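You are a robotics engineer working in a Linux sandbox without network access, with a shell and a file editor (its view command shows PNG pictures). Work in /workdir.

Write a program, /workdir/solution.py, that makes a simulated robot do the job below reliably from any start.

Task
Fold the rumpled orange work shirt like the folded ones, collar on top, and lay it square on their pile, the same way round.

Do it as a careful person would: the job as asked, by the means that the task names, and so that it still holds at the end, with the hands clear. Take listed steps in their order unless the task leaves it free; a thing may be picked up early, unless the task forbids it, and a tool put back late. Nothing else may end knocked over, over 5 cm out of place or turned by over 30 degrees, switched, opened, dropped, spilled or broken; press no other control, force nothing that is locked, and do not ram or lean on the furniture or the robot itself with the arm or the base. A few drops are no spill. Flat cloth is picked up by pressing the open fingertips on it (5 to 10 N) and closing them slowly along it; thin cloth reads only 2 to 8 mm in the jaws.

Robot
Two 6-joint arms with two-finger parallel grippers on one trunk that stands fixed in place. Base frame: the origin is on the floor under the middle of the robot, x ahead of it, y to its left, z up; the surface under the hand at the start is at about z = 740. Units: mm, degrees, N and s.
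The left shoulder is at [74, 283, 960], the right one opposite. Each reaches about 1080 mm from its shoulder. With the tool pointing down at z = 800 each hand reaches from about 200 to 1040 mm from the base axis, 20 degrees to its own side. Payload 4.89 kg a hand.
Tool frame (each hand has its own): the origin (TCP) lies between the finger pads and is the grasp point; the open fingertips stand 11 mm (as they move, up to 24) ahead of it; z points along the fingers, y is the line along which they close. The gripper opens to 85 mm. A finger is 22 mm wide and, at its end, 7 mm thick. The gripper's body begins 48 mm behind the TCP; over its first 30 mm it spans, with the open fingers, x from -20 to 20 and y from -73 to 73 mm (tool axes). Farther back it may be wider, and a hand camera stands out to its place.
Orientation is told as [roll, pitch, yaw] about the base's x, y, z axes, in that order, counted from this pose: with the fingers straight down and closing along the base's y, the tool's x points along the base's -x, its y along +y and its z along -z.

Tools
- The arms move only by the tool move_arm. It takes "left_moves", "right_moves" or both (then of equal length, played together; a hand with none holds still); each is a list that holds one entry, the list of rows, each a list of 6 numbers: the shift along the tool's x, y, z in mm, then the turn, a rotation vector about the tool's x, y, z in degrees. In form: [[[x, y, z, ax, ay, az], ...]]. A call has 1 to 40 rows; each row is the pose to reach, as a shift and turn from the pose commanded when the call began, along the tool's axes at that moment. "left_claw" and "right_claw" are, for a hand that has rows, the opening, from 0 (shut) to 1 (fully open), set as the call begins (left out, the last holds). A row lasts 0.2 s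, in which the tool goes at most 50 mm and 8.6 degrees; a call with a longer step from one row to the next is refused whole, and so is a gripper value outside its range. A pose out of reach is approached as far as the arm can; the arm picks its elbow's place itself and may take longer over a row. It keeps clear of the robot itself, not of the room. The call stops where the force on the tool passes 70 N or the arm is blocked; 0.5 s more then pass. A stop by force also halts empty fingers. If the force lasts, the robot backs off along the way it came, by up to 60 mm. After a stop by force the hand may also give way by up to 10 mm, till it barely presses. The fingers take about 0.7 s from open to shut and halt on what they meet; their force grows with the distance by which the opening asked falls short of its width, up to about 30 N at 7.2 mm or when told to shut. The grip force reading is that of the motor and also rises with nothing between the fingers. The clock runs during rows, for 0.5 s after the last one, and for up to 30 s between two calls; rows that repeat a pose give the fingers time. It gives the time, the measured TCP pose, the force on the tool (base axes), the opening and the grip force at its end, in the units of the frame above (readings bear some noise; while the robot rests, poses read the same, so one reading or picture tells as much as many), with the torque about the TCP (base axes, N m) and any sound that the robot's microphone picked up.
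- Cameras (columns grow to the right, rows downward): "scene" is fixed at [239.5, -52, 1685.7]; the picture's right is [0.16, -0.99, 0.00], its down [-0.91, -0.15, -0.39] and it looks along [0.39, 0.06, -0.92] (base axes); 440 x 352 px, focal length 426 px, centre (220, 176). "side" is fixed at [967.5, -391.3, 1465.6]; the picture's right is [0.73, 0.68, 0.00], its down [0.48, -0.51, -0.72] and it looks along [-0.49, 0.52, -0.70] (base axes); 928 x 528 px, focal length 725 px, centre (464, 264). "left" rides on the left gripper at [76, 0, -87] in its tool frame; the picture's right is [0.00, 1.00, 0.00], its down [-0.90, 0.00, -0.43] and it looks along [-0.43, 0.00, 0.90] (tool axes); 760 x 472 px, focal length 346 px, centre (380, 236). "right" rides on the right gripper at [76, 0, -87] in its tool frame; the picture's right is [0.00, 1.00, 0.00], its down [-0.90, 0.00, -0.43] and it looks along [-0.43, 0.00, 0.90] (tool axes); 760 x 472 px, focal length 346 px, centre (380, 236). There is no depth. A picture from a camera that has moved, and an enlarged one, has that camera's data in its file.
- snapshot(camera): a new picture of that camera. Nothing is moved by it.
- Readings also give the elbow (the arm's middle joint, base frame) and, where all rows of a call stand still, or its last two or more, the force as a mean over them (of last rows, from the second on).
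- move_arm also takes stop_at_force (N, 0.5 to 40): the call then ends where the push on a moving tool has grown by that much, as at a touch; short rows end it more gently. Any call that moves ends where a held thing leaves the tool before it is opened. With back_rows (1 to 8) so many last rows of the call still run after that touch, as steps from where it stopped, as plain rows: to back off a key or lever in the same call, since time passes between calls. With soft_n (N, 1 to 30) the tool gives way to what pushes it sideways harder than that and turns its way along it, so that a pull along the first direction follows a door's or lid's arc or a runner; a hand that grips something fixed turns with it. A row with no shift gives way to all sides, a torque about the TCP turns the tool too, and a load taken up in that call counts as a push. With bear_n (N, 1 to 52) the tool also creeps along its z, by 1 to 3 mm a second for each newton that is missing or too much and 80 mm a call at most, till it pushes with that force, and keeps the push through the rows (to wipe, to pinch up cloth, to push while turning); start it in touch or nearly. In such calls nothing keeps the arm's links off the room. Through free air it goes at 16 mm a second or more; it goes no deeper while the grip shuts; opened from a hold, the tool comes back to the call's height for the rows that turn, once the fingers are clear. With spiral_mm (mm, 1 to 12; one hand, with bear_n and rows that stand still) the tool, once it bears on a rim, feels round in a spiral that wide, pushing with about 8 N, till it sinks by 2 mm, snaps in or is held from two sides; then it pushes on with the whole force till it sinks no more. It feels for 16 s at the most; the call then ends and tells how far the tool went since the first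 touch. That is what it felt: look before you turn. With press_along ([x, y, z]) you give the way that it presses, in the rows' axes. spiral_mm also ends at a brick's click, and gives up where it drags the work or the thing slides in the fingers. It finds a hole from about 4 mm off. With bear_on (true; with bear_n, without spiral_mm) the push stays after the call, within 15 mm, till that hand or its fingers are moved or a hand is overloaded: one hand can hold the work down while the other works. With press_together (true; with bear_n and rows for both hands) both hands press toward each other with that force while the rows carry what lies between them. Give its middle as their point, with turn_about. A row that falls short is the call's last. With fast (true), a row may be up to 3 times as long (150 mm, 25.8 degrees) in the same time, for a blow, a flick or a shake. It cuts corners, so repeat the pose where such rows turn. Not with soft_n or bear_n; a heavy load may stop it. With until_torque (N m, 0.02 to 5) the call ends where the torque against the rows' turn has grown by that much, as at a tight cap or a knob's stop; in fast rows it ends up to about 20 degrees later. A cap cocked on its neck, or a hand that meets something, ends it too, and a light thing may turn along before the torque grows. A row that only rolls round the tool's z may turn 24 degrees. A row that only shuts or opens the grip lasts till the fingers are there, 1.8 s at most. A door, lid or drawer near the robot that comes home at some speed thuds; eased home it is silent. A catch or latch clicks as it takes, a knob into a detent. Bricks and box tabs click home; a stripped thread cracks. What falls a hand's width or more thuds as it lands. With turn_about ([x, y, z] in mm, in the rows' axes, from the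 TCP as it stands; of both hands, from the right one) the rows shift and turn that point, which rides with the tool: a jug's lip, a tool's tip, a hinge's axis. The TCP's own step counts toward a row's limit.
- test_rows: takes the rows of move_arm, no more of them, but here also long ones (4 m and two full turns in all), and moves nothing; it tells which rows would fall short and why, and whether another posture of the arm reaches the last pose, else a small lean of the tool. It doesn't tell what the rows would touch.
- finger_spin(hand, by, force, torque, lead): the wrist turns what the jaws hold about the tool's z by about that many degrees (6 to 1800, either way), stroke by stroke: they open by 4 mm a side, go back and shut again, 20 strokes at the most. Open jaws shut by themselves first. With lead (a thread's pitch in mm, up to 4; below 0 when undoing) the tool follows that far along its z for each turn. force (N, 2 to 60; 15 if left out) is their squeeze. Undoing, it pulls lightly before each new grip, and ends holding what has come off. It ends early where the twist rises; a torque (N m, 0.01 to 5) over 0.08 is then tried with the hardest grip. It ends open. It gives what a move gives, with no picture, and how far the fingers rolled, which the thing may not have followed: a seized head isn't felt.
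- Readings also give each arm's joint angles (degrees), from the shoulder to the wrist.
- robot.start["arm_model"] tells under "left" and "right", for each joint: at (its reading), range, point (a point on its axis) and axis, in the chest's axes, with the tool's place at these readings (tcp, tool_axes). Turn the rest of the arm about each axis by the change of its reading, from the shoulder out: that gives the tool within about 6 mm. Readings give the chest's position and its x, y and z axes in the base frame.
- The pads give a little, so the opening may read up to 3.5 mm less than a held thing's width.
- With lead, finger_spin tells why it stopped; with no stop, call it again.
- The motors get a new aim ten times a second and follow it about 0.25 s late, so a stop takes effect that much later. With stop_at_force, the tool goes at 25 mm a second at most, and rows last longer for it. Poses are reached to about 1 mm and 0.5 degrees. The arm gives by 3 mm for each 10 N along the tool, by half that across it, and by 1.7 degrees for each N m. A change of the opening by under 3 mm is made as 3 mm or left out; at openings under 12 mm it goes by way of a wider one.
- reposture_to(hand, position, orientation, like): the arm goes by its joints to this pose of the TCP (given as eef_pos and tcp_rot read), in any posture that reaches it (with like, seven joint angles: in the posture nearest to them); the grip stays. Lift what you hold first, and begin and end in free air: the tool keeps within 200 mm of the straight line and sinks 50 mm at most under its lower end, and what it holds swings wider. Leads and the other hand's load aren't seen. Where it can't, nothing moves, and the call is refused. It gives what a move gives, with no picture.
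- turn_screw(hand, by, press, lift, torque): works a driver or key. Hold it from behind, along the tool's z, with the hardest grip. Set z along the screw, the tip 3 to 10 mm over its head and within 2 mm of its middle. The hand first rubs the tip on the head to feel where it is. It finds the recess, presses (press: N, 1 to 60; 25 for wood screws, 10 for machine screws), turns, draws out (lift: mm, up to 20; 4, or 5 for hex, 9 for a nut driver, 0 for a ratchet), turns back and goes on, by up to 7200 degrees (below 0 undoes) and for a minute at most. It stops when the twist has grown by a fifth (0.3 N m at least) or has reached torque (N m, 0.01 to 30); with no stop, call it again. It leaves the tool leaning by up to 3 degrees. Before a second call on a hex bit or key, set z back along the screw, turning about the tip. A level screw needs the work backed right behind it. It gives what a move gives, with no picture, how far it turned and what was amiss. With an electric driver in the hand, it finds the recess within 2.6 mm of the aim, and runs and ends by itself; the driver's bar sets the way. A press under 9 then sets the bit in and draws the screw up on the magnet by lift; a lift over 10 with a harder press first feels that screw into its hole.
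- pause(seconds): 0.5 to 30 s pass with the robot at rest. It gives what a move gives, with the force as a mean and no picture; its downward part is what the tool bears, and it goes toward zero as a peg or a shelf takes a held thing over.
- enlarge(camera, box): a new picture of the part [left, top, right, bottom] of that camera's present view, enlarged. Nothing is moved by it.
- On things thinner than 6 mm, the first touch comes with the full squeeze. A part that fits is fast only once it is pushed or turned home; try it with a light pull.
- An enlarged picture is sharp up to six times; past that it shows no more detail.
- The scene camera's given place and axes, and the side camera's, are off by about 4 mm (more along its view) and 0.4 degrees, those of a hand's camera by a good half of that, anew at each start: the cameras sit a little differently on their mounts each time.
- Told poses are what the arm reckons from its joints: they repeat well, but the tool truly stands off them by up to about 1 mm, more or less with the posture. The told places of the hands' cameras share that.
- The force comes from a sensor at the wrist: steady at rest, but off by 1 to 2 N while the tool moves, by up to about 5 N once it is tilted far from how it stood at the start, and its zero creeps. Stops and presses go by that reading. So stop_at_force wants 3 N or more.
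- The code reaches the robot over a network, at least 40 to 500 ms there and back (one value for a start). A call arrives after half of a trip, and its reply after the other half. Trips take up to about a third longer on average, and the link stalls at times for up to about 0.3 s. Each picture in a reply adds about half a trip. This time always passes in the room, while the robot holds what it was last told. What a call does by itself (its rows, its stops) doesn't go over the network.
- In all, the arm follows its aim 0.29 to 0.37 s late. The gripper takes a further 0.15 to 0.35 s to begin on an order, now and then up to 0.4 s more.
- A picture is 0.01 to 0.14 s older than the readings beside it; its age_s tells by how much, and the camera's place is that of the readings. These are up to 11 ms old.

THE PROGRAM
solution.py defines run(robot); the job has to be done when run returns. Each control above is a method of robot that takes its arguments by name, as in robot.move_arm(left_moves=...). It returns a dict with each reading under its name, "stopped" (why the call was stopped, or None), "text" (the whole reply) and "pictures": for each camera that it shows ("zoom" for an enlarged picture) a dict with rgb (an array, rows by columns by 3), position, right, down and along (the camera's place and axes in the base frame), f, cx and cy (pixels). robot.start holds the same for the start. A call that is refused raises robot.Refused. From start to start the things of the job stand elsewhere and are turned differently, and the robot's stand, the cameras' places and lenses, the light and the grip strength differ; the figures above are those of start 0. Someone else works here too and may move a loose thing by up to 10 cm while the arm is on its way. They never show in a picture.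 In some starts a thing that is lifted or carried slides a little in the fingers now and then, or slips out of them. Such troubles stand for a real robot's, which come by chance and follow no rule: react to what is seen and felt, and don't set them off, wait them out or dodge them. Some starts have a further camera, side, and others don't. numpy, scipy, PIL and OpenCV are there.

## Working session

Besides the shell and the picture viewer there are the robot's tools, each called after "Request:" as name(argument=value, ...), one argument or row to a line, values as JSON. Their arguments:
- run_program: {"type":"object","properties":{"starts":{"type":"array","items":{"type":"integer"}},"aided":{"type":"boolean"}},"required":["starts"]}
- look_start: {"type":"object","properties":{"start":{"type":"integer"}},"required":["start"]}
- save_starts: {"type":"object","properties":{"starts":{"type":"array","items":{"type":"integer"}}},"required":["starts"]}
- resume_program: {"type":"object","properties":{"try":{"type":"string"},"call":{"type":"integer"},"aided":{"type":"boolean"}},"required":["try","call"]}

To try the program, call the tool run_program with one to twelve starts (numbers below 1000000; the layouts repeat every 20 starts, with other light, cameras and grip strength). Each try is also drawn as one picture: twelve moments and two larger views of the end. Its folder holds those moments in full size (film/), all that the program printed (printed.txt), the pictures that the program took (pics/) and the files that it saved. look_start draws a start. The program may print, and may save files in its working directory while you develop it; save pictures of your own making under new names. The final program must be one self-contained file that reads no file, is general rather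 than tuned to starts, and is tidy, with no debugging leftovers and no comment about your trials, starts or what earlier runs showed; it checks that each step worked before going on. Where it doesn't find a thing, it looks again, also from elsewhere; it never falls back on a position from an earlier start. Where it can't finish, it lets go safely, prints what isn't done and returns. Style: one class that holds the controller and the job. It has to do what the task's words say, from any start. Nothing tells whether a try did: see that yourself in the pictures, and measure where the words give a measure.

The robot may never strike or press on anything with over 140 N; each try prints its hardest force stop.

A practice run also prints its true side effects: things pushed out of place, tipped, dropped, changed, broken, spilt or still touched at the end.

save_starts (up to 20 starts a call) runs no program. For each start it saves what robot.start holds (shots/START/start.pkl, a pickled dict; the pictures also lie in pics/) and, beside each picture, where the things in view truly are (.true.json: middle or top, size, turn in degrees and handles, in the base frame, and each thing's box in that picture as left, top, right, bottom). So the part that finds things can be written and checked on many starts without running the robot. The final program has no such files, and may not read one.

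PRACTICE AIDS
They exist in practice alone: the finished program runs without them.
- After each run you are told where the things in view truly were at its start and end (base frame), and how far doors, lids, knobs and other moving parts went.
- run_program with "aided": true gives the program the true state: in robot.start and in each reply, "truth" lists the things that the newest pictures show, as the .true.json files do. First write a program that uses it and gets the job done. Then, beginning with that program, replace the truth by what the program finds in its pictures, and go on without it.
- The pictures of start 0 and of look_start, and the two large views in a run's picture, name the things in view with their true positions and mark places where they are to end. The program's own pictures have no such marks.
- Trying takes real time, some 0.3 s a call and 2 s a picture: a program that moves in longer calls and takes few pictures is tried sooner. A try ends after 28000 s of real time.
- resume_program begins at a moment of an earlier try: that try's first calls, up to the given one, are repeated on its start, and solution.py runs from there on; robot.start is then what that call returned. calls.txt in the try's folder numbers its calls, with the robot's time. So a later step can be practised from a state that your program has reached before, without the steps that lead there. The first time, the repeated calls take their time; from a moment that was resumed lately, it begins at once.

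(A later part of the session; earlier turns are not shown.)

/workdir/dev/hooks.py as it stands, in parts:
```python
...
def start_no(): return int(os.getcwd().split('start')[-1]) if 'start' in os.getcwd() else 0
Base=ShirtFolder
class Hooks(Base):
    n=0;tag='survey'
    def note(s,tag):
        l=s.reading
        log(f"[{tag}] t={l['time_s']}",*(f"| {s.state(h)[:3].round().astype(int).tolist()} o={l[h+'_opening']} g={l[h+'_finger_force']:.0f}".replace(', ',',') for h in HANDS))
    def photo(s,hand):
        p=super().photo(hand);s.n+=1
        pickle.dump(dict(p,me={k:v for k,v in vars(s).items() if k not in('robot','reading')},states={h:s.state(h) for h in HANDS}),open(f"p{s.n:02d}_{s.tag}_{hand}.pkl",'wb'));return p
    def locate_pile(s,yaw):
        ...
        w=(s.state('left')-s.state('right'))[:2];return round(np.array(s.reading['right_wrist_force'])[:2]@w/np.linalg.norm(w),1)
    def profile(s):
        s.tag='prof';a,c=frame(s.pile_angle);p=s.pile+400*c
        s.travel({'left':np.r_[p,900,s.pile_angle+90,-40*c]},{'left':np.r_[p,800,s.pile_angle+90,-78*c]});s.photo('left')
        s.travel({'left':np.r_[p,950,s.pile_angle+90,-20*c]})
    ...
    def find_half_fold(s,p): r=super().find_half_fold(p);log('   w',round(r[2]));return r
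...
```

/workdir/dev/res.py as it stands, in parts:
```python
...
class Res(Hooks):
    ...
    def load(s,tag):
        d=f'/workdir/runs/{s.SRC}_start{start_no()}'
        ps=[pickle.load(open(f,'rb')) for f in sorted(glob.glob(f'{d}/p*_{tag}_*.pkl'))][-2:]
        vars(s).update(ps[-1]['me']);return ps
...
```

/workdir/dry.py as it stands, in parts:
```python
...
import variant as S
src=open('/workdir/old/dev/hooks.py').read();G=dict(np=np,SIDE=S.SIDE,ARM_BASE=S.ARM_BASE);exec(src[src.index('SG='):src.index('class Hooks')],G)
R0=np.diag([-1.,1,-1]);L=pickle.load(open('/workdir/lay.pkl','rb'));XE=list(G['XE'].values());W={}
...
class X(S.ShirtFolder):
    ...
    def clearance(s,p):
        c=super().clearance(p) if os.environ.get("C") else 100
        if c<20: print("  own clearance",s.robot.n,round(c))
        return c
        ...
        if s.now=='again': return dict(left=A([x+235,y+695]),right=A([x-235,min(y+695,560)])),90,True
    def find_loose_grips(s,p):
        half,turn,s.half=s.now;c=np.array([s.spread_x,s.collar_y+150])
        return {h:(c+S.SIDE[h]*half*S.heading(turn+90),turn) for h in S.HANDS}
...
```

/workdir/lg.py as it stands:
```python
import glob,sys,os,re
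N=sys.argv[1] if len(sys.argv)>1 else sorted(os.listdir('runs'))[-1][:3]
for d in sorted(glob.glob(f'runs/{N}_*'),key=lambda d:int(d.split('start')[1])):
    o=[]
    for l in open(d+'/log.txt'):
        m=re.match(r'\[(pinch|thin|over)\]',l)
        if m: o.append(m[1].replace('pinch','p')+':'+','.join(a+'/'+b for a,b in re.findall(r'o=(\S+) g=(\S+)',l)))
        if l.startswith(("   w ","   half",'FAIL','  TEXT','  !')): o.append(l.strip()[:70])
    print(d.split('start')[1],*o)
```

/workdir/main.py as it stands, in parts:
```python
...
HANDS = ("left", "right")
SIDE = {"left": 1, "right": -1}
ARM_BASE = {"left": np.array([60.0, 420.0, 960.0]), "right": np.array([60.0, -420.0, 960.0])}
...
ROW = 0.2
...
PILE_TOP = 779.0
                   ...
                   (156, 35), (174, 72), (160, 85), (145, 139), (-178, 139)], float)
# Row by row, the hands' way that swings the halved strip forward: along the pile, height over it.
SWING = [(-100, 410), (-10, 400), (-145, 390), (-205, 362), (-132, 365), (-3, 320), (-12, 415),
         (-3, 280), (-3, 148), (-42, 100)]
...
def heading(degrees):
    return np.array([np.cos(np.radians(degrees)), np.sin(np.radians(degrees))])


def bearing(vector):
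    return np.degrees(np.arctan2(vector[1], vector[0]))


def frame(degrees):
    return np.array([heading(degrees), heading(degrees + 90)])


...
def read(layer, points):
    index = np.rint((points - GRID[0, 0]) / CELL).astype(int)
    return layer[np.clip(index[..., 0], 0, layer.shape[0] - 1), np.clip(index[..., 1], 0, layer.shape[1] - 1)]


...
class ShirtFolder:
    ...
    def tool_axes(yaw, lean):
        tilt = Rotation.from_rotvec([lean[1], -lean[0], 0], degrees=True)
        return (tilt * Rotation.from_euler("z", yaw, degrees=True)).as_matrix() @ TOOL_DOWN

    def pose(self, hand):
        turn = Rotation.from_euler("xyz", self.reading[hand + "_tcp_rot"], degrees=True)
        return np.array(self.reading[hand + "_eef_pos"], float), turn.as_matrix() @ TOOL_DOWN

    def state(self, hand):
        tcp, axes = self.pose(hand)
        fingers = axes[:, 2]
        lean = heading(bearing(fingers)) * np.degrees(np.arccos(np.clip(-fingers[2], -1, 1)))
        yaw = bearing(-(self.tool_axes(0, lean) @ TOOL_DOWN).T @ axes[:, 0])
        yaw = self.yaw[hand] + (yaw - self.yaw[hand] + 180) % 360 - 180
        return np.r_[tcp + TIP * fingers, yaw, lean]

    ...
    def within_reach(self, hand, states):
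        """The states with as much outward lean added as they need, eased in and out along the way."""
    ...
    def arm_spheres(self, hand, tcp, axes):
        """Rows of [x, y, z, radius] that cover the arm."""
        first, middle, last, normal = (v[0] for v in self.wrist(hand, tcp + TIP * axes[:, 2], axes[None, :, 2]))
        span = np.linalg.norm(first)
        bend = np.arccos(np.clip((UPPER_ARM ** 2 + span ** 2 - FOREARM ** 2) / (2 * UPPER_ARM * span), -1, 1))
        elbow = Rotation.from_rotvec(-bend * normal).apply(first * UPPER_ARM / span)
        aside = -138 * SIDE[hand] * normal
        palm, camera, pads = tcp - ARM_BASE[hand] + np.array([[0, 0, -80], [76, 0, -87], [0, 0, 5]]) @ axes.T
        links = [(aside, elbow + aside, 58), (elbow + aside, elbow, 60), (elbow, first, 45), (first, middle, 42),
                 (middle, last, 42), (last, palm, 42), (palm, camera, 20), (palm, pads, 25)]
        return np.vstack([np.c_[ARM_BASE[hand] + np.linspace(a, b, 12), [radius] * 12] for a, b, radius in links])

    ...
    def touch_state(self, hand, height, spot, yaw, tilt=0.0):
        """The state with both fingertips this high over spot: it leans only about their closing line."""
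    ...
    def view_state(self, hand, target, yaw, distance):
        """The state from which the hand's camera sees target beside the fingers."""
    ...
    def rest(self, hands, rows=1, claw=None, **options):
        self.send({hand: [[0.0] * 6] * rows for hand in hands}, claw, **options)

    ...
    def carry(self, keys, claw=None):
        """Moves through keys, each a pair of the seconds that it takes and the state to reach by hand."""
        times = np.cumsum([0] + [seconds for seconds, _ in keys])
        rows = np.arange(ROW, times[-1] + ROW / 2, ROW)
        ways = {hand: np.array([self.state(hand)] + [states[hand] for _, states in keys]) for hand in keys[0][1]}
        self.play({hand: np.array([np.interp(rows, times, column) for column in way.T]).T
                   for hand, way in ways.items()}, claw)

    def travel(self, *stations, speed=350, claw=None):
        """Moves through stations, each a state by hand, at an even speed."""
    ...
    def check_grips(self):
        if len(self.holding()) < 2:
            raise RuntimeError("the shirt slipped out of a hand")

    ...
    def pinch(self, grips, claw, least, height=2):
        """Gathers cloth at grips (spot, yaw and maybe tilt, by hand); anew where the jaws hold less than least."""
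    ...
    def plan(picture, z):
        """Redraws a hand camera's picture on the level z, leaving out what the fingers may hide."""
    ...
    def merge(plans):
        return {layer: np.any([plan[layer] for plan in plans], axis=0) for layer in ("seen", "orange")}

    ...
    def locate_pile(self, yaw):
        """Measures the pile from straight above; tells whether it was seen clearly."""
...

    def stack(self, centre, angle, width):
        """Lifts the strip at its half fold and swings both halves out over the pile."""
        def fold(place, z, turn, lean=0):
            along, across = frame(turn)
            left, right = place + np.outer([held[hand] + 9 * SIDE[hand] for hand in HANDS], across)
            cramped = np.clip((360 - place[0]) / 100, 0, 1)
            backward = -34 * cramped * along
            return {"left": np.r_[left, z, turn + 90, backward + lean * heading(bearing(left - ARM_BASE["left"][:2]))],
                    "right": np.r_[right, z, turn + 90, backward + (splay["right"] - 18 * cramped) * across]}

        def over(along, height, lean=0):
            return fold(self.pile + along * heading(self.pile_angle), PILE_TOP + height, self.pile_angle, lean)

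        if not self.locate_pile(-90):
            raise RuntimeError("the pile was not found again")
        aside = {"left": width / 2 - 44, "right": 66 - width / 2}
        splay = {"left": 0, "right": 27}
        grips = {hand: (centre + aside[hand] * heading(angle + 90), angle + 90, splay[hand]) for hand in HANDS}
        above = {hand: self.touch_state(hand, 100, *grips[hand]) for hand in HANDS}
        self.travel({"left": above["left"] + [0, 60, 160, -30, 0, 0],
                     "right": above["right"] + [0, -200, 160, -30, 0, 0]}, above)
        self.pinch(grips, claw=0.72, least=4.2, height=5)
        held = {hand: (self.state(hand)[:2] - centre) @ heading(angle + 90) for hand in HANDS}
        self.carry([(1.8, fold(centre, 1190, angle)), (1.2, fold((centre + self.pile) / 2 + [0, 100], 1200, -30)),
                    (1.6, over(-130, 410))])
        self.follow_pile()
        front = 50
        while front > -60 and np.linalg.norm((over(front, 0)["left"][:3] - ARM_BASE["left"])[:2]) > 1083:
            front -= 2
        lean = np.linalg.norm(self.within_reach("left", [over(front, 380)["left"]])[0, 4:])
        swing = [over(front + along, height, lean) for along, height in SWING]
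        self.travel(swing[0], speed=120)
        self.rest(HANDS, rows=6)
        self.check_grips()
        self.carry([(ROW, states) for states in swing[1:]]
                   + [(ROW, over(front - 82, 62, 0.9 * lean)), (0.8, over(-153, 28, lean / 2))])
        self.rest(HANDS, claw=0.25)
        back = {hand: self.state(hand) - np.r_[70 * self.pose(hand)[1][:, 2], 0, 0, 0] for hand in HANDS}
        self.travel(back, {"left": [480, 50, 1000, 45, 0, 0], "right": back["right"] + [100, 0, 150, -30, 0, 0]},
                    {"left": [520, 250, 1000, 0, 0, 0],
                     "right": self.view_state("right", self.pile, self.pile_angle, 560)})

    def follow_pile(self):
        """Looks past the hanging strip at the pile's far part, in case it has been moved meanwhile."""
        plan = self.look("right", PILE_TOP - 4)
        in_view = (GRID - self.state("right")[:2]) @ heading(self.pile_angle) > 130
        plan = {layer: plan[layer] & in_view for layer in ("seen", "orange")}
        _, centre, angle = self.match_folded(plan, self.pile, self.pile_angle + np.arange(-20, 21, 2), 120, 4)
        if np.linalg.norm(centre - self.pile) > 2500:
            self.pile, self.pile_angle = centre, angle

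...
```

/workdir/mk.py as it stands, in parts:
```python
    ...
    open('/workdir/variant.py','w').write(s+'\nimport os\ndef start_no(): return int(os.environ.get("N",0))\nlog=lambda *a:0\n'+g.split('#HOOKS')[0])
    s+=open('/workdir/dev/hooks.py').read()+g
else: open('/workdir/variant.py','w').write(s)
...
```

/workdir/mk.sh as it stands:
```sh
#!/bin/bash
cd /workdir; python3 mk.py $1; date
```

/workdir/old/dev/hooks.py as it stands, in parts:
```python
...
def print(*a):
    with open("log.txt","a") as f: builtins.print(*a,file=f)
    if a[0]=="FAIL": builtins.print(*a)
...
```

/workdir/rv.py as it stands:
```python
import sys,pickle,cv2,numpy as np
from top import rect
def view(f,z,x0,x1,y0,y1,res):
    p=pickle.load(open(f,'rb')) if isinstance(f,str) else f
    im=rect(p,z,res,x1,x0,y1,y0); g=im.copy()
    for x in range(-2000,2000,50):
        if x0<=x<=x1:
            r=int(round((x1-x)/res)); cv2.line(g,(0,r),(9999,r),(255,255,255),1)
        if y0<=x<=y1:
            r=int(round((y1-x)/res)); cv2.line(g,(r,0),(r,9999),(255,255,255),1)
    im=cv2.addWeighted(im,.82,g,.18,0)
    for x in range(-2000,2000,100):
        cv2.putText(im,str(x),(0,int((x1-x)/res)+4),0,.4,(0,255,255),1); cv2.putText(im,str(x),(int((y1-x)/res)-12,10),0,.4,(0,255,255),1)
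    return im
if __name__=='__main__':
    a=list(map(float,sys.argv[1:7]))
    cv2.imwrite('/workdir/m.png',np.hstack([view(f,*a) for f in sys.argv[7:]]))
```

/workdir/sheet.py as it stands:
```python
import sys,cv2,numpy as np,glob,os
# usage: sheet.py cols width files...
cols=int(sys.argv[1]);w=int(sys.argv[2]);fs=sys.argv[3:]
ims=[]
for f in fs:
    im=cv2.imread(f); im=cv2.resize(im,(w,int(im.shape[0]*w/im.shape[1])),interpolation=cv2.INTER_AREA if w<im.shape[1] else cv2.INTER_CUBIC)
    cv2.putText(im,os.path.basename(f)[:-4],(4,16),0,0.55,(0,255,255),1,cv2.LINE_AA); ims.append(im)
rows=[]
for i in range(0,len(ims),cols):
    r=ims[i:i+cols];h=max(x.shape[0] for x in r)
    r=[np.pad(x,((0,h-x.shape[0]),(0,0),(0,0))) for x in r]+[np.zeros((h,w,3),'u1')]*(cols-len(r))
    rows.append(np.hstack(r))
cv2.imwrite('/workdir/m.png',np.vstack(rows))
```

View /workdir/m.png

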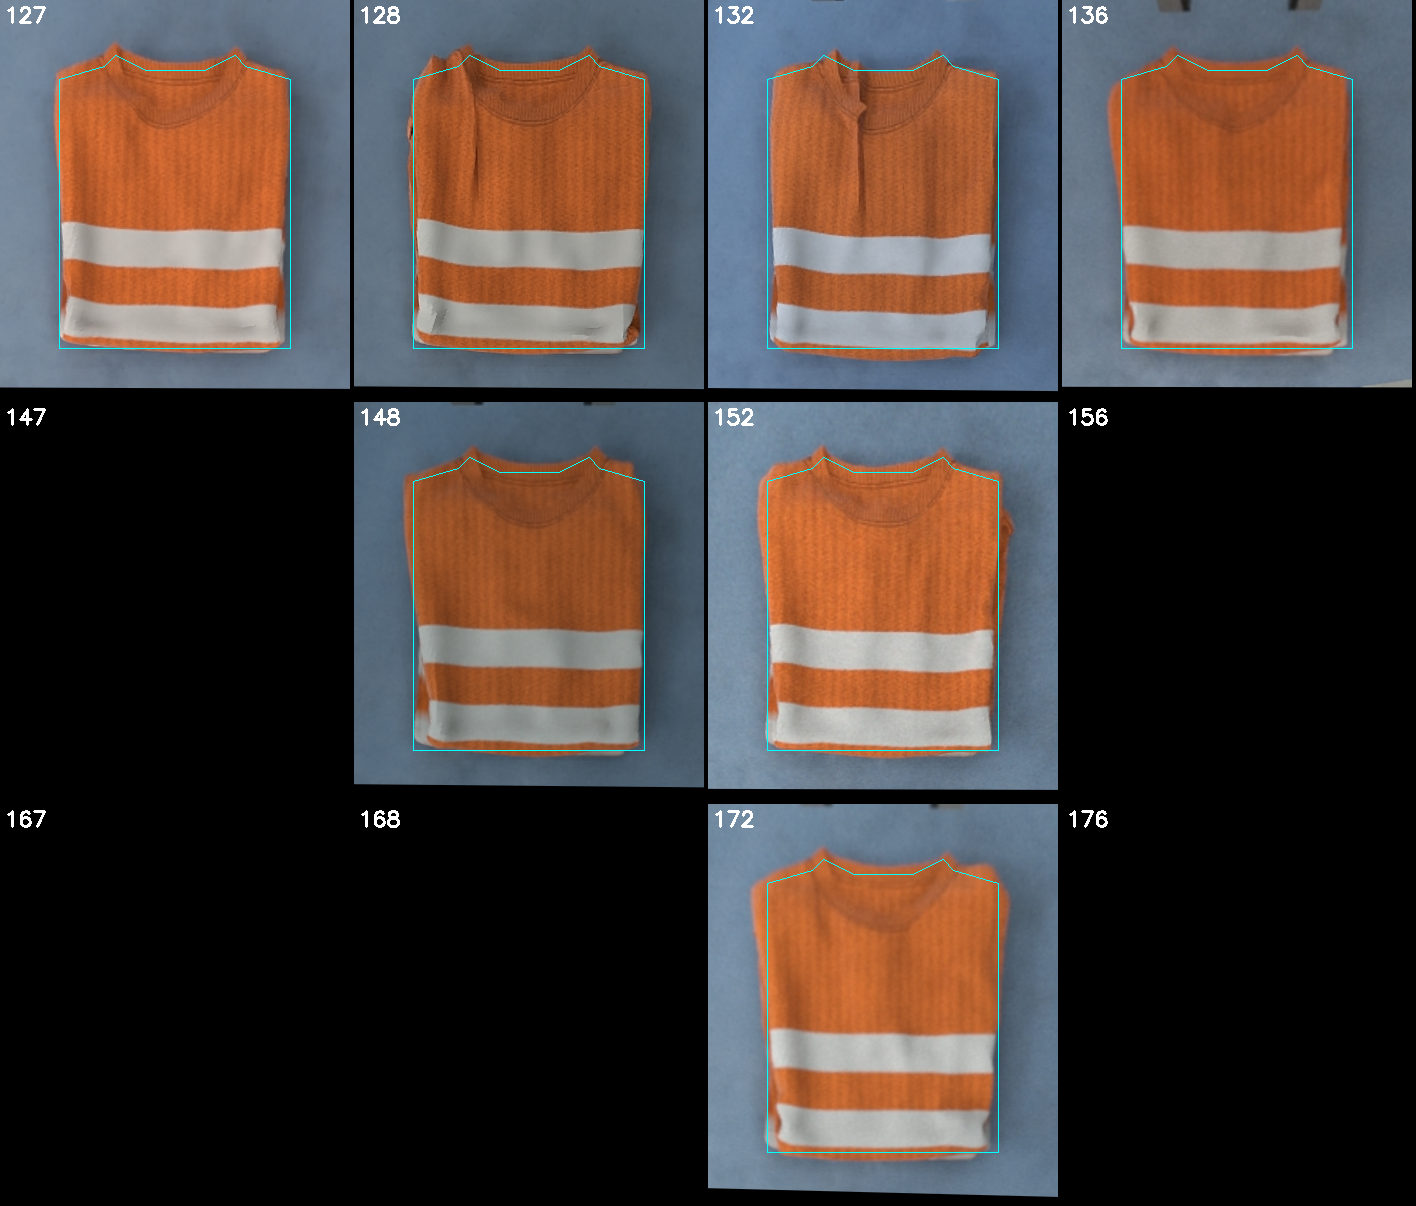

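```bash
cd /workdir && python3 - <<'E'
s=open('/workdir/dev/hooks.py').read()
a=s.index("    def profile");b=s.index("    def find_loose_grips")
open('/workdir/dev/hooks.py','w').write(s[:a]+s[b:])
s=open('main.py').read()
a=s.index("    def stack(");b=s.index("    def follow_pile")
new='''    def stack(self, centre, angle, width):
        """Lifts the strip at its half fold and swings both halves out over the pile."""
        def fold(place, z, turn, lean=0, twist=1.0):
            along, across = frame(turn)
            cramped = np.clip((360 - place[0]) / 100, 0, 1)
            states = {}
            for hand in HANDS:
                spot = place + (held[hand] + 7 * SIDE[hand]) * across
                yaw = turn + SIDE[hand] * (TWIST[hand] * twist - 90)
                outward = heading(bearing(spot - ARM_BASE[hand][:2]))
                tilt = lean * outward if lean and hand == "left" else -SIDE[hand] * SPLAY[hand] * across
                states[hand] = np.r_[spot, z, yaw, tilt - 34 * cramped * along]
            return states

        def over(along, height, lean=0, twist=1.0):
            return fold(self.pile + along * heading(self.pile_angle), PILE_TOP + height, self.pile_angle, lean, twist)

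        if not self.locate_pile(-90):
            raise RuntimeError("the pile was not found again")
        spots = {hand: centre + SIDE[hand] * (width / 2 - INSET[hand]) * heading(angle + 90) for hand in HANDS}
        grips = {hand: (spots[hand], max(angle - 90 * SIDE[hand], -172), -SPLAY[hand] * -1) for hand in HANDS}
        above = {hand: self.touch_state(hand, 100, *grips[hand]) for hand in HANDS}
        self.travel({"left": above["left"] + [0, 60, 160, 30, 0, 0],
                     "right": above["right"] + [0, -200, 160, -30, 0, 0]}, above)
        self.pinch(grips, claw=0.72, least=4.2, height=5)
        held = {hand: (self.state(hand)[:2] - centre) @ heading(angle + 90) for hand in HANDS}
        self.carry([(0.6, fold(centre, 870, angle)), (1.4, fold(centre - [40, 0], 1170, angle)),
                    (1.2, fold((centre + self.pile) / 2 + [-20, 100], 1200, -30)), (1.6, over(-130, 410))])
        self.follow_pile()
        front = 50
        while front > -60 and np.linalg.norm((over(front, 0)["left"][:3] - ARM_BASE["left"])[:2]) > 1083:
            front -= 2
        lean = np.linalg.norm(self.within_reach("left", [over(front, 380, 15)["left"]])[0, 4:])
        swing = [over(front + along, height, lean) for along, height in SWING]
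        self.travel(swing[0], speed=120)
        self.rest(HANDS, rows=6)
        self.check_grips()
        self.carry([(ROW, states) for states in swing[1:]]
                   + [(ROW, over(front - 82, 62, 0.9 * lean, 0.8)), (0.8, over(-153, 28, lean / 2, 0))])
        self.rest(HANDS, claw=0.25)
        back = {hand: self.state(hand) - np.r_[70 * self.pose(hand)[1][:, 2], 0, 0, 0] for hand in HANDS}
        self.travel(back, {"left": [480, 50, 1000, -70, 0, 0], "right": back["right"] + [100, 0, 150, -30, 0, 0]},
                    {"left": [520, 250, 1000, -45, 0, 0],
                     "right": self.view_state("right", self.pile, self.pile_angle, 560)})

'''.replace("-SPLAY[hand] * -1","SPLAY[hand]")
s=s[:a]+new+s[b:]
s=s.replace('''# Row by row, the hands' way''','''# The grips on the half fold: how far from the strip's sides, their inward lean, and the turn that keeps
# the chest rounded outward while it hangs.
INSET = {"left": 44, "right": 60}
SPLAY = {"left": 10, "right": 8}
TWIST = {"left": 45, "right": 35}
# Row by row, the hands' way''')
open('main.py','w').write(s)
E
cp runs/020_start127/solution.py old/sol020.py
cat > dev/g4.py <<'E'

V=[(44,60,50,35),(34,42,50,35),(44,55,80,65)][start_no()//20%3]
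INSET=dict(zip(HANDS,V[:2]));TWIST=dict(zip(HANDS,V[2:]))
#SUB         for _ in range(5):
#HOOKS
class X(Hooks):
    def put_down(s): raise RuntimeError('stop')
ShirtFolder=X
E
sed -i '/^#SUB   /d' dev/g4.py
./mk.sh g4; for N in 0 40; do C=1 N=$N python3 dry.py "range(20)"; done; grep -h -B3 -A1 "w 2" runs/020_start147/log.txt | head; grep -n "blocked" -r runs/020_start147/calls.txt | head -2
```

```text
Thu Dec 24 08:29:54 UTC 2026
stack:610 {'clear': ((33, 'w1', 'tool'), 11, 9), 'q6': (-174, 11, 9)}
stack>pinch:263 {'clear': ((33, 'w1', 'tool'), 11, 0), 'q6': (-174, 11, 0)}
stack>pinch:264 {'clear': ((33, 'w1', 'tool'), 11, 0), 'q6': (-174, 11, 0)}
stack:614 {'clear': ((32, 'w1', 'tool'), 19, 11)}
stack:625 {'D': (-812, 7, 5)}
stack:610 {'clear': ((38, 'w1', 'tool'), 11, 9), 'q6': (-174, 11, 9)}
stack>pinch:263 {'clear': ((38, 'w1', 'tool'), 11, 0), 'q6': (-174, 11, 0)}
stack>pinch:264 {'clear': ((38, 'w1', 'tool'), 11, 0), 'q6': (-174, 11, 0)}
stack:614 {'clear': ((35, 'w1', 'tool'), 19, 11)}
stack:625 {'D': (-812, 7, 5)}
   half 218
[pinch] t=66.0 | [805,523,744] o=4.8 g=21 | [790,-75,743] o=4.1 g=21
   half 318
   w 246
   pile True [ 699. -537.] 11.5 390.0
```

```bash
cd /workdir && cat > t7.py <<'E'
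import pickle,glob,numpy as np,main as S
src=open('/workdir/old/dev/hooks.py').read();G=dict(np=np,SIDE=S.SIDE,ARM_BASE=S.ARM_BASE);exec(src[src.index('SG='):src.index('class Hooks')],G)
for n in(127,128,132,136,147,148,152,156,167,168,172,176):
    V=[(0,44,66),(-35,55,60),(-35,40,45)][n//20%3]
    ps=[pickle.load(open(f,'rb')) for f in sorted(glob.glob(f'runs/020_start{n}/p*strip*'))[:2]]
    F=S.ShirtFolder.__new__(S.ShirtFolder);vars(F).update(ps[0]['me'])
    c,a,w=F.find_half_fold(F.merge([F.plan(p,750) for p in ps]));P={}
    for h,asd,sp in(('left',w/2-V[1],V[0]),('right',V[2]-w/2,27)):
        st=F.touch_state(h,5,c+asd*S.heading(a+90),a+90,sp);ax=F.tool_axes(st[3],st[4:]);P[h]=(st[:3]-S.TIP*ax[:,2],ax);tl=st[4] if h=='left' else tl
    F.pose=lambda h:P[h]
    print(n,c.round(),round(tl),round(F.clearance(P)),G['clear'](P['left'],P['right'])[:3])
E
python3 t7.py; sed -n '/^SG=/,/^class Hooks/p' old/dev/hooks.py | cut -c1-260
```

```text
127 [679. 245.] 0 43 (43, 'cam', 'tool')
128 [635. 252.] 0 43 (43, 'cam', 'tool')
132 [629. 248.] 0 38 (38, 'cam', 'tool')
136 [671. 249.] 0 38 (38, 'cam', 'tool')
147 [674. 237.] -35 75 (76, 'elbow', 'tool')
148 [635. 243.] -35 81 (81, 'fing', 'fing')
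152 [631. 250.] -35 87 (87, 'fing', 'fing')
156 [682. 246.] -35 66 (67, 'elbow', 'tool')
167 [681. 245.] -35 33 (34, 'elbow', 'tool')
168 [627. 251.] -35 79 (80, 'upper', 'tool')
172 [630. 246.] -35 84 (85, 'upper', 'tool')
176 [678. 245.] -35 38 (39, 'elbow', 'tool')
SG=SIDE;BASE={h:b[:2] for h,b in ARM_BASE.items()}
XE={(710, -471): 388, (700, -436): 396, (750, -348): 392, (774, -449): 448, (737, -434): 440, (491, -420): 244, (628, -426): 348, (702, -536): 392, (656, -427): 344, (417, -513): 208, (751, -522): 396, (673, -249): 348, (629, -480): 344, (650, -423): 392, (575
Q6={'left':0,'right':0}
def links(h,p,R):
    s=SG[h];z=R[:,2];b=np.r_[BASE[h],960.];w2=p-242*z;d=w2-b
    ph=np.arctan2(d[1],d[0])+s*np.arcsin(min(1,134/np.hypot(d[0],d[1])))
    e=np.array([np.cos(ph),np.sin(ph),0]);n=np.array([-e[1],e[0],0])
    l=np.cross(z,n);sq5=np.linalg.norm(l);l/=sq5;wa=w2-100*l;w1=wa+s*134*n
    r,hh=(w1-b)@e,w1[2]-960;D=np.hypot(r,hh)
    a=np.arctan2(hh,r)+np.arccos(np.clip((425**2+D*D-392**2)/(2*425*D),-1,1))
    el=b+425*(e*np.cos(a)+[0,0,np.sin(a)]);o=-s*n
    cam=p+R@[76,0,-87]
    q6=np.degrees(np.arctan2(R[:,1]@l,R[:,0]@l*-1));Q6[h]=max(Q6[h],abs(q6))
    return D,np.degrees(np.arcsin(min(sq5,1))),dict(upper=(b+138*o,el+138*o,58),elbow=(el,el+138*o,60),fore=(el+7*o,w1+7*o,45),w1=(w1,wa,42),w2=(wa,w2,42),tool=(w2,p-80*z,42),fing=(p-80*z,p+5*z,25),cam=(p-87*z,cam,20))
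def segd(a,b,c,d):
    t=np.linspace(0,1,12)[:,None];P=a+(b-a)*t;v=d-c
    u=np.clip((P-c)@v/(v@v),0,1)[:,None]
    return np.linalg.norm(P-c-u*v,axis=1).min()
def clear(pl,pr):
    Dl,ql,A=links('left',*pl);Dr,qr,B=links('right',*pr)
    m=min((segd(a[0],a[1],b[0],b[1])-a[2]-b[2],i,j) for i,a in A.items() for j,b in B.items())
    low=min(min(a[0][2],a[1][2])-a[2] for X in(A,B) for k,a in X.items() if k not in('fing','cam','tool'))
    own=min(segd(*X[i][:2],*X['upper'][:2])-X[i][2]-58 for X in(A,B) for i in('tool','fing','cam','w2'))
    return round(m[0]),m[1],m[2],round(Dl),round(Dr),round(min(ql,qr)),round(low-740),round(own)
class Hooks:
```

```bash
cd /workdir && grep -n "snapshot" runs/020_start147/calls.txt | sed -n '9,12p'; sed -n '43,54p' runs/020_start147/calls.txt | tr '\n' ';'; ls runs/020_start147/film runs/020_start156/film runs/020_start168/film | tr '\n' ' '
```

```text
42:42 93.2 s snapshot
44:44 96.8 s snapshot
51:51 110.4 s snapshot
52:52 111.1 s snapshot
43 96.4 s move_arm;44 96.8 s snapshot;45 100.7 s move_arm;46 102.7 s move_arm;47 103.7 s move_arm;48 105.9 s move_arm;49 107.3 s move_arm;50 110.0 s move_arm;51 110.4 s snapshot;52 111.1 s snapshot;53 115.2 s move_arm;54 117.2 s move_arm;runs/020_start147/film: 00_0s.png 01_18s.png 02_31s.png 03_48s.png 04_61s.png 05_86s.png 06_101s.png 07_127s.png 08_146s.png 09_173s.png 10_196s.png 11_225s.png  runs/020_start156/film: 00_0s.png 01_20s.png 02_32s.png 03_52s.png 04_71s.png 05_97s.png 06_109s.png 07_131s.png 08_161s.png 09_198s.png 10_221s.png 11_249s.png  runs/020_start168/film: 00_0s.png 01_18s.png 02_35s.png 03_59s.png 04_80s.png 05_98s.png 06_116s.png 07_141s.png 08_166s.png 09_211s.png 10_250s.png 11_283s.png 
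```

```bash
cd /workdir && cat > t7.py <<'E'
import pickle,glob,numpy as np,main as S
src=open('/workdir/old/dev/hooks.py').read();G=dict(np=np,SIDE=S.SIDE,ARM_BASE=S.ARM_BASE);exec(src[src.index('SG='):src.index('class Hooks')],G)
F=S.ShirtFolder.__new__(S.ShirtFolder)
for yl,sl,sr in((0,0,21),(0,0,27),(0,20,5),(-172,10,8),(-172,20,8),(-172,15,15),(-172,25,5),(-172,20,12)):
  o=[]
  for x in(600,680,750):
    P={}
    for h,asd,yaw,sp in(('left',80,yl,-sl if yl==0 else sl),('right',-65,0,sr)):
        st=F.touch_state(h,20,np.array([x+asd,245.]),yaw,sp);ax=F.tool_axes(st[3],st[4:]);P[h]=(st[:3]-S.TIP*ax[:,2],ax)
    A,B=G['links']('left',*P['left'])[2],G['links']('right',*P['right'])[2]
    m=sorted((round(G['segd'](a[0],a[1],b[0],b[1])-a[2]-b[2]),i+'-'+j) for i,a in A.items() for j,b in B.items() if 'fing' not in(i,j))[:3]
    o.append(' '.join(f'{a}:{b}' for a,b in m))
  print(yl,sl,sr,' | '.join(o))
E
python3 t7.py
```

```text
0 0 21 37:cam-tool 45:w1-tool 45:w2-tool | 37:cam-tool 45:w1-tool 45:w2-tool | 37:cam-tool 45:w1-tool 45:w2-tool
0 0 27 47:cam-tool 68:w1-tool 68:w2-tool | 47:cam-tool 67:w1-tool 67:w2-tool | 47:cam-tool 67:w1-tool 67:w2-tool
0 20 5 49:cam-tool 71:cam-cam 71:w1-tool | 49:cam-tool 71:cam-cam 71:w1-tool | 49:cam-tool 63:fore-tool 63:fore-w2
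-172 10 8 32:w1-tool 32:w1-w2 32:w2-tool | 32:w1-tool 32:w1-w2 32:w2-tool | 32:w1-tool 32:w1-w2 32:w2-tool
-172 20 8 82:w1-tool 82:w1-w2 82:w2-tool | 82:w1-tool 82:w1-w2 82:w2-tool | 73:fore-tool 73:fore-w2 82:w1-tool
-172 15 15 87:w1-tool 87:w2-tool 88:w1-w2 | 87:w1-tool 87:w2-tool 88:w1-w2 | 79:fore-tool 79:fore-w2 86:w1-tool
-172 25 5 95:w1-tool 95:w1-w2 95:w2-tool | 87:fore-tool 87:fore-w2 95:w1-tool | 72:fore-tool 72:fore-w2 85:w1-tool
-172 20 12 98:w1-tool 98:w2-tool 99:w1-w2 | 92:fore-tool 92:fore-w2 98:w1-tool | 76:fore-tool 76:fore-w2 98:w1-tool
```

```bash
cd /workdir && python3 sheet.py 3 520 runs/020_start147/film/06_101s.png runs/020_start156/film/06_109s.png runs/020_start168/film/06_116s.png; sed -n '44,56p' runs/020_start156/calls.txt | tr '\n' ';'; echo; sed -n '42,58p' runs/020_start168/calls.txt | tr '\n' ';'; grep -A3 "w 2" runs/020_start168/log.txt | head -5
```

```text
44 92.9 s move_arm;45 93.1 s snapshot;46 97.4 s move_arm;47 99.2 s move_arm;48 100.3 s move_arm;49 101.8 s move_arm;50 102.8 s move_arm;51 105.3 s move_arm;52 105.6 s snapshot;53 106.0 s snapshot;54 108.8 s move_arm;55 110.5 s move_arm;56 112.0 s move_arm;
42 84.8 s move_arm;43 85.0 s snapshot;44 85.3 s snapshot;45 88.4 s move_arm;46 88.6 s snapshot;47 92.6 s move_arm;48 94.2 s move_arm;49 95.3 s move_arm;50 96.3 s move_arm;51 98.3 s move_arm;52 100.0 s move_arm;53 101.0 s move_arm;54 103.2 s move_arm;55 103.4 s snapshot;56 103.7 s snapshot;57 106.6 s move_arm;58 108.2 s move_arm;   w 250
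   pile True [ 656. -425.] 14.5 336.0
  ! loose [([738.0, 50.0], -57), ([540.0, -80.0], -57)]
[weak] t=116.4 | [737,49,746] o=7.6 g=10 | [541,-80,745] o=6.1 g=15
```

View /workdir/m.png

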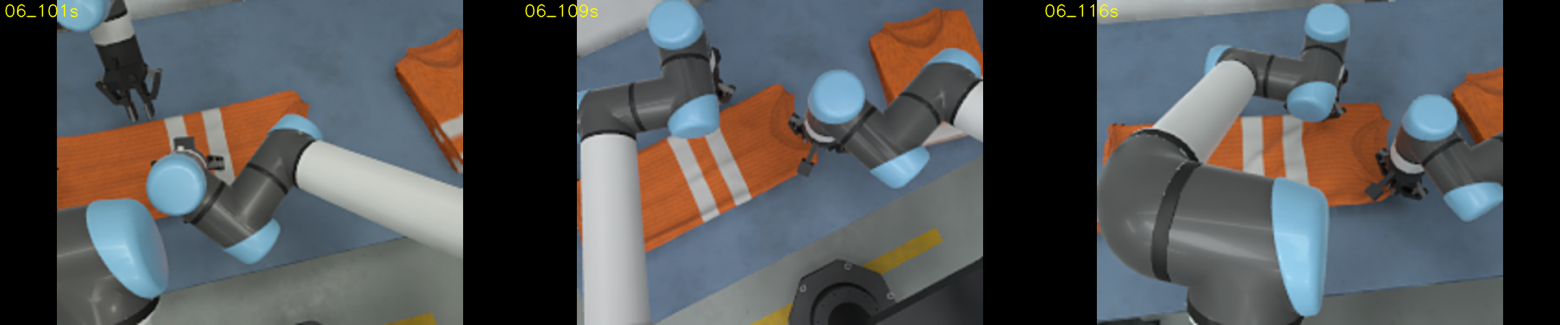

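```bash
cd /workdir && python3 - <<'E'
s=open('old/dev/hooks.py').read()
s=s.replace("elbow=(el,el+138*o,60)","elbow=(el,el+165*o,60)").replace("w1=(w1,wa,42),w2=(wa,w2,42),tool=(w2,p-80*z,42)","w1=(w1-22*o,wa,42),w2=(wa-22*l,w2,42),tool=(w2-22*z,p-80*z,42)")
open('old/dev/hooks.py','w').write(s)
s=open('main.py').read()
def rep(a,b):
    global s
    assert s.count(a)==1,a
    s=s.replace(a,b)
rep("""        links = [(aside, elbow + aside, 58), (elbow + aside, elbow, 60), (elbow, first, 45), (first, middle, 42),
                 (middle, last, 42), (last, palm, 42), (palm, camera, 20), (palm, pads, 25)]
""","""        links = [(aside, elbow + aside, 58), (elbow + 1.2 * aside, elbow, 60), (elbow, first, 45),
                 (palm, camera, 20), (palm, pads, 25)]
        links += [(a + 22 * (a - b) / np.linalg.norm(a - b), b, 42)
                  for a, b in ((first, middle), (middle, last), (last, palm))]
""")
rep('SPLAY = {"left": 10, "right": 8}','SPLAY = {"left": 14, "right": 12}')
open('main.py','w').write(s)
E
sed -i 's/^for yl,sl,sr in.*/for yl,sl,sr in((0,0,21),(0,35,27),(-172,14,12),(-172,20,6),(-172,10,16)):/' t7.py; python3 t7.py; ./mk.sh g4; for N in 0 40; do C=1 N=$N python3 dry.py "range(20)"; done
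```

```text
0 0 21 24:w2-tool 28:w2-w2 37:cam-tool | 24:w2-tool 27:w2-w2 37:cam-tool | 24:w2-tool 27:w2-w2 37:cam-tool
0 35 27 70:upper-tool 91:upper-w2 94:elbow-tool | 21:elbow-tool 24:upper-tool 43:elbow-w2 | 48:elbow-tool 50:upper-tool 61:elbow-w2
-172 14 12 49:w2-tool 49:w2-w2 69:w1-tool | 49:w2-tool 49:w2-w2 69:w1-tool | 49:w2-tool 49:w2-w2 67:fore-tool
-172 20 6 54:w2-tool 55:w2-w2 74:w1-tool | 54:w2-tool 55:w2-w2 74:w1-tool | 54:w2-tool 55:w2-w2 66:fore-tool
-172 10 16 47:w2-tool 47:w2-w2 66:w1-tool | 47:w2-tool 47:w2-w2 66:w1-tool | 46:w2-tool 47:w2-w2 66:w1-tool
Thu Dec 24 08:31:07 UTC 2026
stack:612 {'q6': (-174, 11, 9)}
stack>pinch:265 {'q6': (-174, 11, 0)}
stack>pinch:266 {'q6': (-174, 11, 0)}
stack:616 {'clear': ((32, 'w2', 'tool'), 3, 10)}
stack:627 {'D': (-812, 7, 5)}
stack:612 {'q6': (-174, 11, 9)}
stack>pinch:265 {'q6': (-174, 11, 0)}
stack>pinch:266 {'q6': (-174, 11, 0)}
stack:616 {'clear': ((32, 'w2', 'tool'), 19, 10)}
stack:624 {'clear': ((43, 'w2', 'elbow'), 9, 3)}
stack:627 {'D': (-812, 7, 5)}
```

Request:
run_program(
  starts=[184,188,192,187,204,208,212,207,224,228,232,227],
)

```text
start 184: the program ran to its end; ended at 143 s after 58 calls; force stops 0; side effects: none; picture: runs/021_start184/film.png
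truly, at the start (base frame, mm): orange work shirt middle [682.0, 51.0, 759.0], its own corners (two of the hem, then the upper outer ends) [[970.0, 299.0, 742.0], [912.0, -188.0, 742.0], [617.0, -97.0, 741.0], [494.0, 229.0, 741.0]], the middle of its top edge [535.0, -92.0, 747.0], 52% lying open; folded work shirt middle [737.0, -434.0, 769.0], turned -83.0 degrees; folded work shirt middle [740.0, -422.0, 749.0], turned -85.0 degrees
truly, at the end (base frame, mm): orange work shirt middle [723.0, -431.0, 793.0], its own corners (two of the hem, then the upper outer ends) [[814.0, -284.0, 779.0], [855.0, -513.0, 788.0], [822.0, -427.0, 784.0], [820.0, -481.0, 798.0]], the middle of its top edge [908.0, -409.0, 781.0], 28% lying open
The shirt lies folded on the pile.

start 188: the program ran to its end; ended at 116 s after 58 calls; force stops 0; side effects: none; picture: runs/021_start188/film.png
truly, at the start (base frame, mm): orange work shirt middle [592.0, 70.0, 759.0], its own corners (two of the hem, then the upper outer ends) [[910.0, 278.0, 742.0], [790.0, -198.0, 742.0], [509.0, -69.0, 741.0], [429.0, 270.0, 741.0]], the middle of its top edge [428.0, -53.0, 746.0], 52% lying open; folded work shirt middle [656.0, -427.0, 769.0], turned -75.0 degrees; folded work shirt middle [657.0, -420.0, 749.0], turned -78.0 degrees
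truly, at the end (base frame, mm): orange work shirt middle [650.0, -427.0, 791.0], its own corners (two of the hem, then the upper outer ends) [[748.0, -276.0, 785.0], [811.0, -491.0, 785.0], [761.0, -442.0, 787.0], [766.0, -409.0, 798.0]], the middle of its top edge [825.0, -385.0, 781.0], 30% lying open
The shirt lies folded on the pile.

start 192: the program ran to its end; ended at 140 s after 65 calls; force stops 0; side effects: none; picture: runs/021_start192/film.png
truly, at the start (base frame, mm): orange work shirt middle [613.0, 48.0, 759.0], its own corners (two of the hem, then the upper outer ends) [[825.0, 363.0, 742.0], [899.0, -122.0, 742.0], [590.0, -113.0, 741.0], [385.0, 169.0, 741.0]], the middle of its top edge [510.0, -129.0, 747.0], 52% lying open; folded work shirt middle [629.0, -480.0, 769.0], turned -74.0 degrees; folded work shirt middle [629.0, -474.0, 749.0], turned -77.0 degrees
truly, at the end (base frame, mm): orange work shirt middle [616.0, -472.0, 789.0], its own corners (two of the hem, then the upper outer ends) [[692.0, -291.0, 774.0], [772.0, -594.0, 802.0], [710.0, -467.0, 784.0], [737.0, -421.0, 784.0]], the middle of its top edge [796.0, -433.0, 781.0], 31% lying open
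The shirt lies folded on the pile.

start 187: the program ran to its end; ended at 104 s after 54 calls; force stops 0; side effects: none; picture: runs/021_start187/film.png
truly, at the start (base frame, mm): orange work shirt middle [607.0, -21.0, 759.0], its own corners (two of the hem, then the upper outer ends) [[895.0, 227.0, 742.0], [837.0, -260.0, 742.0], [542.0, -169.0, 741.0], [419.0, 157.0, 741.0]], the middle of its top edge [460.0, -164.0, 747.0], 52% lying open; folded work shirt middle [702.0, -536.0, 769.0], turned -78.0 degrees; folded work shirt middle [704.0, -526.0, 749.0], turned -81.0 degrees
truly, at the end (base frame, mm): orange work shirt middle [696.0, -532.0, 793.0], its own corners (two of the hem, then the upper outer ends) [[801.0, -397.0, 791.0], [835.0, -621.0, 792.0], [796.0, -517.0, 785.0], [814.0, -532.0, 787.0]], the middle of its top edge [878.0, -495.0, 781.0], 28% lying open
The shirt lies folded on the pile.

start 204: the program ran to its end; ended at 125 s after 58 calls; force stops 0; side effects: none; picture: runs/021_start204/film.png
truly, at the start (base frame, mm): orange work shirt middle [682.0, 51.0, 759.0], its own corners (two of the hem, then the upper outer ends) [[970.0, 300.0, 742.0], [913.0, -188.0, 742.0], [617.0, -97.0, 741.0], [494.0, 229.0, 741.0]], the middle of its top edge [535.0, -92.0, 747.0], 52% lying open; folded work shirt middle [737.0, -433.0, 769.0], turned -83.0 degrees; folded work shirt middle [740.0, -422.0, 749.0], turned -85.0 degrees
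truly, at the end (base frame, mm): orange work shirt middle [727.0, -437.0, 792.0], its own corners (two of the hem, then the upper outer ends) [[843.0, -294.0, 781.0], [869.0, -533.0, 789.0], [839.0, -449.0, 785.0], [838.0, -440.0, 791.0]], the middle of its top edge [908.0, -415.0, 781.0], 30% lying open
The shirt lies folded on the pile.

start 208: the program ran to its end; ended at 122 s after 57 calls; force stops 0; side effects: none; picture: runs/021_start208/film.png
truly, at the start (base frame, mm): orange work shirt middle [592.0, 70.0, 759.0], its own corners (two of the hem, then the upper outer ends) [[910.0, 278.0, 742.0], [790.0, -198.0, 742.0], [509.0, -69.0, 741.0], [429.0, 270.0, 741.0]], the middle of its top edge [428.0, -53.0, 746.0], 52% lying open; folded work shirt middle [656.0, -427.0, 769.0], turned -75.0 degrees; folded work shirt middle [657.0, -420.0, 749.0], turned -78.0 degrees
truly, at the end (base frame, mm): orange work shirt middle [647.0, -420.0, 790.0], its own corners (two of the hem, then the upper outer ends) [[675.0, -222.0, 758.0], [807.0, -491.0, 785.0], [750.0, -408.0, 785.0], [768.0, -367.0, 784.0]], the middle of its top edge [831.0, -390.0, 781.0], 32% lying open
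The shirt lies folded on the pile.

start 212: the program ran to its end; ended at 133 s after 59 calls; force stops 0; side effects: none; picture: runs/021_start212/film.png
truly, at the start (base frame, mm): orange work shirt middle [613.0, 48.0, 759.0], its own corners (two of the hem, then the upper outer ends) [[825.0, 363.0, 742.0], [899.0, -122.0, 742.0], [590.0, -113.0, 741.0], [385.0, 169.0, 741.0]], the middle of its top edge [510.0, -129.0, 747.0], 52% lying open; folded work shirt middle [629.0, -480.0, 769.0], turned -74.0 degrees; folded work shirt middle [629.0, -474.0, 749.0], turned -77.0 degrees
truly, at the end (base frame, mm): orange work shirt middle [615.0, -484.0, 790.0], its own corners (two of the hem, then the upper outer ends) [[674.0, -280.0, 780.0], [784.0, -609.0, 742.0], [720.0, -511.0, 784.0], [723.0, -425.0, 783.0]], the middle of its top edge [787.0, -444.0, 781.0], 31% lying open
The shirt lies folded on the pile.

start 207: the program ran to its end; ended at 115 s after 56 calls; force stops 0; side effects: none; picture: runs/021_start207/film.png
truly, at the start (base frame, mm): orange work shirt middle [607.0, -21.0, 759.0], its own corners (two of the hem, then the upper outer ends) [[895.0, 227.0, 742.0], [837.0, -260.0, 742.0], [542.0, -169.0, 741.0], [419.0, 157.0, 741.0]], the middle of its top edge [460.0, -164.0, 747.0], 52% lying open; folded work shirt middle [702.0, -536.0, 769.0], turned -78.0 degrees; folded work shirt middle [704.0, -526.0, 749.0], turned -81.0 degrees
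truly, at the end (base frame, mm): orange work shirt middle [697.0, -531.0, 790.0], its own corners (two of the hem, then the upper outer ends) [[792.0, -383.0, 787.0], [844.0, -672.0, 772.0], [784.0, -497.0, 784.0], [819.0, -489.0, 782.0]], the middle of its top edge [877.0, -505.0, 781.0], 32% lying open
The shirt lies folded on the pile.

start 224: the program ran to its end; ended at 3 s after 3 calls; force stops 0; side effects: none; picture: runs/021_start224/film.png
truly, at the start (base frame, mm): orange work shirt middle [682.0, 51.0, 759.0], its own corners (two of the hem, then the upper outer ends) [[970.0, 299.0, 742.0], [912.0, -188.0, 742.0], [617.0, -97.0, 741.0], [494.0, 229.0, 741.0]], the middle of its top edge [535.0, -92.0, 747.0], 52% lying open; folded work shirt middle [737.0, -434.0, 769.0], turned -83.0 degrees; folded work shirt middle [740.0, -422.0, 749.0], turned -85.0 degrees
truly, at the end (base frame, mm): orange work shirt middle [682.0, 51.0, 759.0], its own corners (two of the hem, then the upper outer ends) [[970.0, 299.0, 742.0], [912.0, -188.0, 742.0], [617.0, -97.0, 741.0], [494.0, 229.0, 741.0]], the middle of its top edge [535.0, -92.0, 747.0], 52% lying open
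Not done: the shirt is not folded on the pile: the arms would come too close to each other

start 228: the program ran to its end; ended at 134 s after 56 calls; force stops 0; side effects: none; picture: runs/021_start228/film.png
truly, at the start (base frame, mm): orange work shirt middle [592.0, 70.0, 759.0], its own corners (two of the hem, then the upper outer ends) [[910.0, 278.0, 742.0], [790.0, -198.0, 742.0], [509.0, -69.0, 741.0], [429.0, 270.0, 741.0]], the middle of its top edge [428.0, -53.0, 746.0], 52% lying open; folded work shirt middle [656.0, -427.0, 769.0], turned -75.0 degrees; folded work shirt middle [657.0, -420.0, 749.0], turned -78.0 degrees
truly, at the end (base frame, mm): orange work shirt middle [641.0, -428.0, 792.0], its own corners (two of the hem, then the upper outer ends) [[727.0, -270.0, 784.0], [802.0, -528.0, 790.0], [734.0, -384.0, 785.0], [755.0, -413.0, 789.0]], the middle of its top edge [820.0, -381.0, 781.0], 30% lying open
The shirt lies folded on the pile.

start 232: the program ran to its end; ended at 120 s after 57 calls; force stops 0; side effects: none; picture: runs/021_start232/film.png
truly, at the start (base frame, mm): orange work shirt middle [613.0, 48.0, 759.0], its own corners (two of the hem, then the upper outer ends) [[825.0, 363.0, 742.0], [899.0, -122.0, 742.0], [590.0, -113.0, 741.0], [385.0, 169.0, 741.0]], the middle of its top edge [510.0, -129.0, 747.0], 52% lying open; folded work shirt middle [629.0, -480.0, 769.0], turned -74.0 degrees; folded work shirt middle [629.0, -474.0, 749.0], turned -77.0 degrees
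truly, at the end (base frame, mm): orange work shirt middle [618.0, -485.0, 793.0], its own corners (two of the hem, then the upper outer ends) [[692.0, -327.0, 781.0], [755.0, -590.0, 788.0], [722.0, -457.0, 785.0], [718.0, -488.0, 798.0]], the middle of its top edge [794.0, -446.0, 781.0], 29% lying open
The shirt lies folded on the pile.

start 227: the program ran to its end; ended at 119 s after 55 calls; force stops 0; side effects: none; picture: runs/021_start227/film.png
truly, at the start (base frame, mm): orange work shirt middle [607.0, -21.0, 759.0], its own corners (two of the hem, then the upper outer ends) [[895.0, 227.0, 742.0], [837.0, -260.0, 742.0], [542.0, -169.0, 741.0], [419.0, 157.0, 741.0]], the middle of its top edge [460.0, -164.0, 747.0], 52% lying open
truly, at the end (base frame, mm): orange work shirt middle [691.0, -546.0, 795.0], its own corners (two of the hem, then the upper outer ends) [[758.0, -389.0, 794.0], [812.0, -651.0, 786.0], [773.0, -488.0, 802.0], [803.0, -541.0, 792.0]], the middle of its top edge [868.0, -523.0, 781.0], 28% lying open
The shirt lies folded on the pile.
```

```bash
cd /workdir; python3 lg.py | sed 's/ .* w 2/ w 2/'; python3 ms.py; python3 all.py - end 4 400
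```

```text
184 w 251 p:6.1/30,7.2/15 over:6.1/29,6.8/13 ! pull 10.0 9.7 lean [ 37. -46.]
187 w 249 p:7.2/18,7.6/12 over:5.8/16,6.8/10 ! pull 5.4 3.4 lean [ 37. -61.]
188 w 243 p:6.4/18,6.9/20 over:6.4/17,6.0/18 ! pull 5.8 5.7 lean [ 23. -36.]
192 w 253 p:7.2/12,6.0/12 over:6.4/12,5.2/23 ! pull 6.1 5.5 lean [ 23. -40.]
204 w 248 p:6.5/21,7.2/17 over:6.0/20,6.8/16 ! pull 6.2 6.4 lean [ 35. -45.]
207 w 248 p:6.8/16,5.3/37 over:6.5/14,4.9/38 ! pull 5.6 3.9 lean [ 38. -60.]
208 w 251 p:6.8/23,7.2/12 over:6.1/20,6.8/11 ! pull 6.1 5.8 lean [ 22. -33.]
212 w 254 p:5.9/27,5.9/24 over:5.9/27,5.9/23 ! pull 5.7 7.3 lean [ 23. -38.]
 184 len 661 w  250  252  250  244  248 collar  10 | L  133  136  142  146  144 R  129  131  134  138  138 | max 153 139 far 180
 187 len 671 w  254  246  250  244  244 collar   2 | L  130  135  145  150  148 R  132  132  133  140  145 | max 151 145 far 191
 188 len 680 w  238  238  242  244  246 collar   6 | L  134  143  150  161  167 R  129  135  142  148  153 | max 167 153 far 192
 192 len 683 w  258  250  252  244  242 collar   6 | L  137  153  166  176  175 R  127  135  142  153  140 | max 179 155 far 184
 204 len 659 w  252  254  248  250  250 collar   2 | L  131  136  144  150  156 R  138  143  148  154  157 | max 156 157 far 185
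 207 len 679 w  258  250  248  244  242 collar  -2 | L  136  149  167  173  168 R  124  141  150  156  151 | max 174 156 far 189
 208 len 664 w  254  252  252  250  246 collar   2 | L  141  155  162  165  160 R  129  136  145  154  159 | max 183 160 far 192
 212 len 665 w  264  264  254  248  246 collar  -4 | L  142  152  160  178  156 R  137  151  156  164  150 | max 178 166 far 177
 224
 227 len 660 w  256  252  248  240  242 collar   2 | L  132  129  133  145  143 R  134  143  156  158  160 | max 147 162 far 185
 228 len 680 w  256  254  254  250  252 collar   8 | L  133  141  154  163  160 R  133  137  142  149  153 | max 163 154 far 190
 232 len 652 w  254  260  260  250  250 collar   2 | L  138  136  143  149  147 R  128  142  155  161  162 | max 149 162 far 183Traceback (most recent call last):
  File "/workdir/lg.py", line 5, in <module>
    for l in open(d+'/log.txt'):
             ~~~~^^^^^^^^^^^^^^
FileNotFoundError: [Errno 2] No such file or directory: 'runs/021_start224/log.txt'
```

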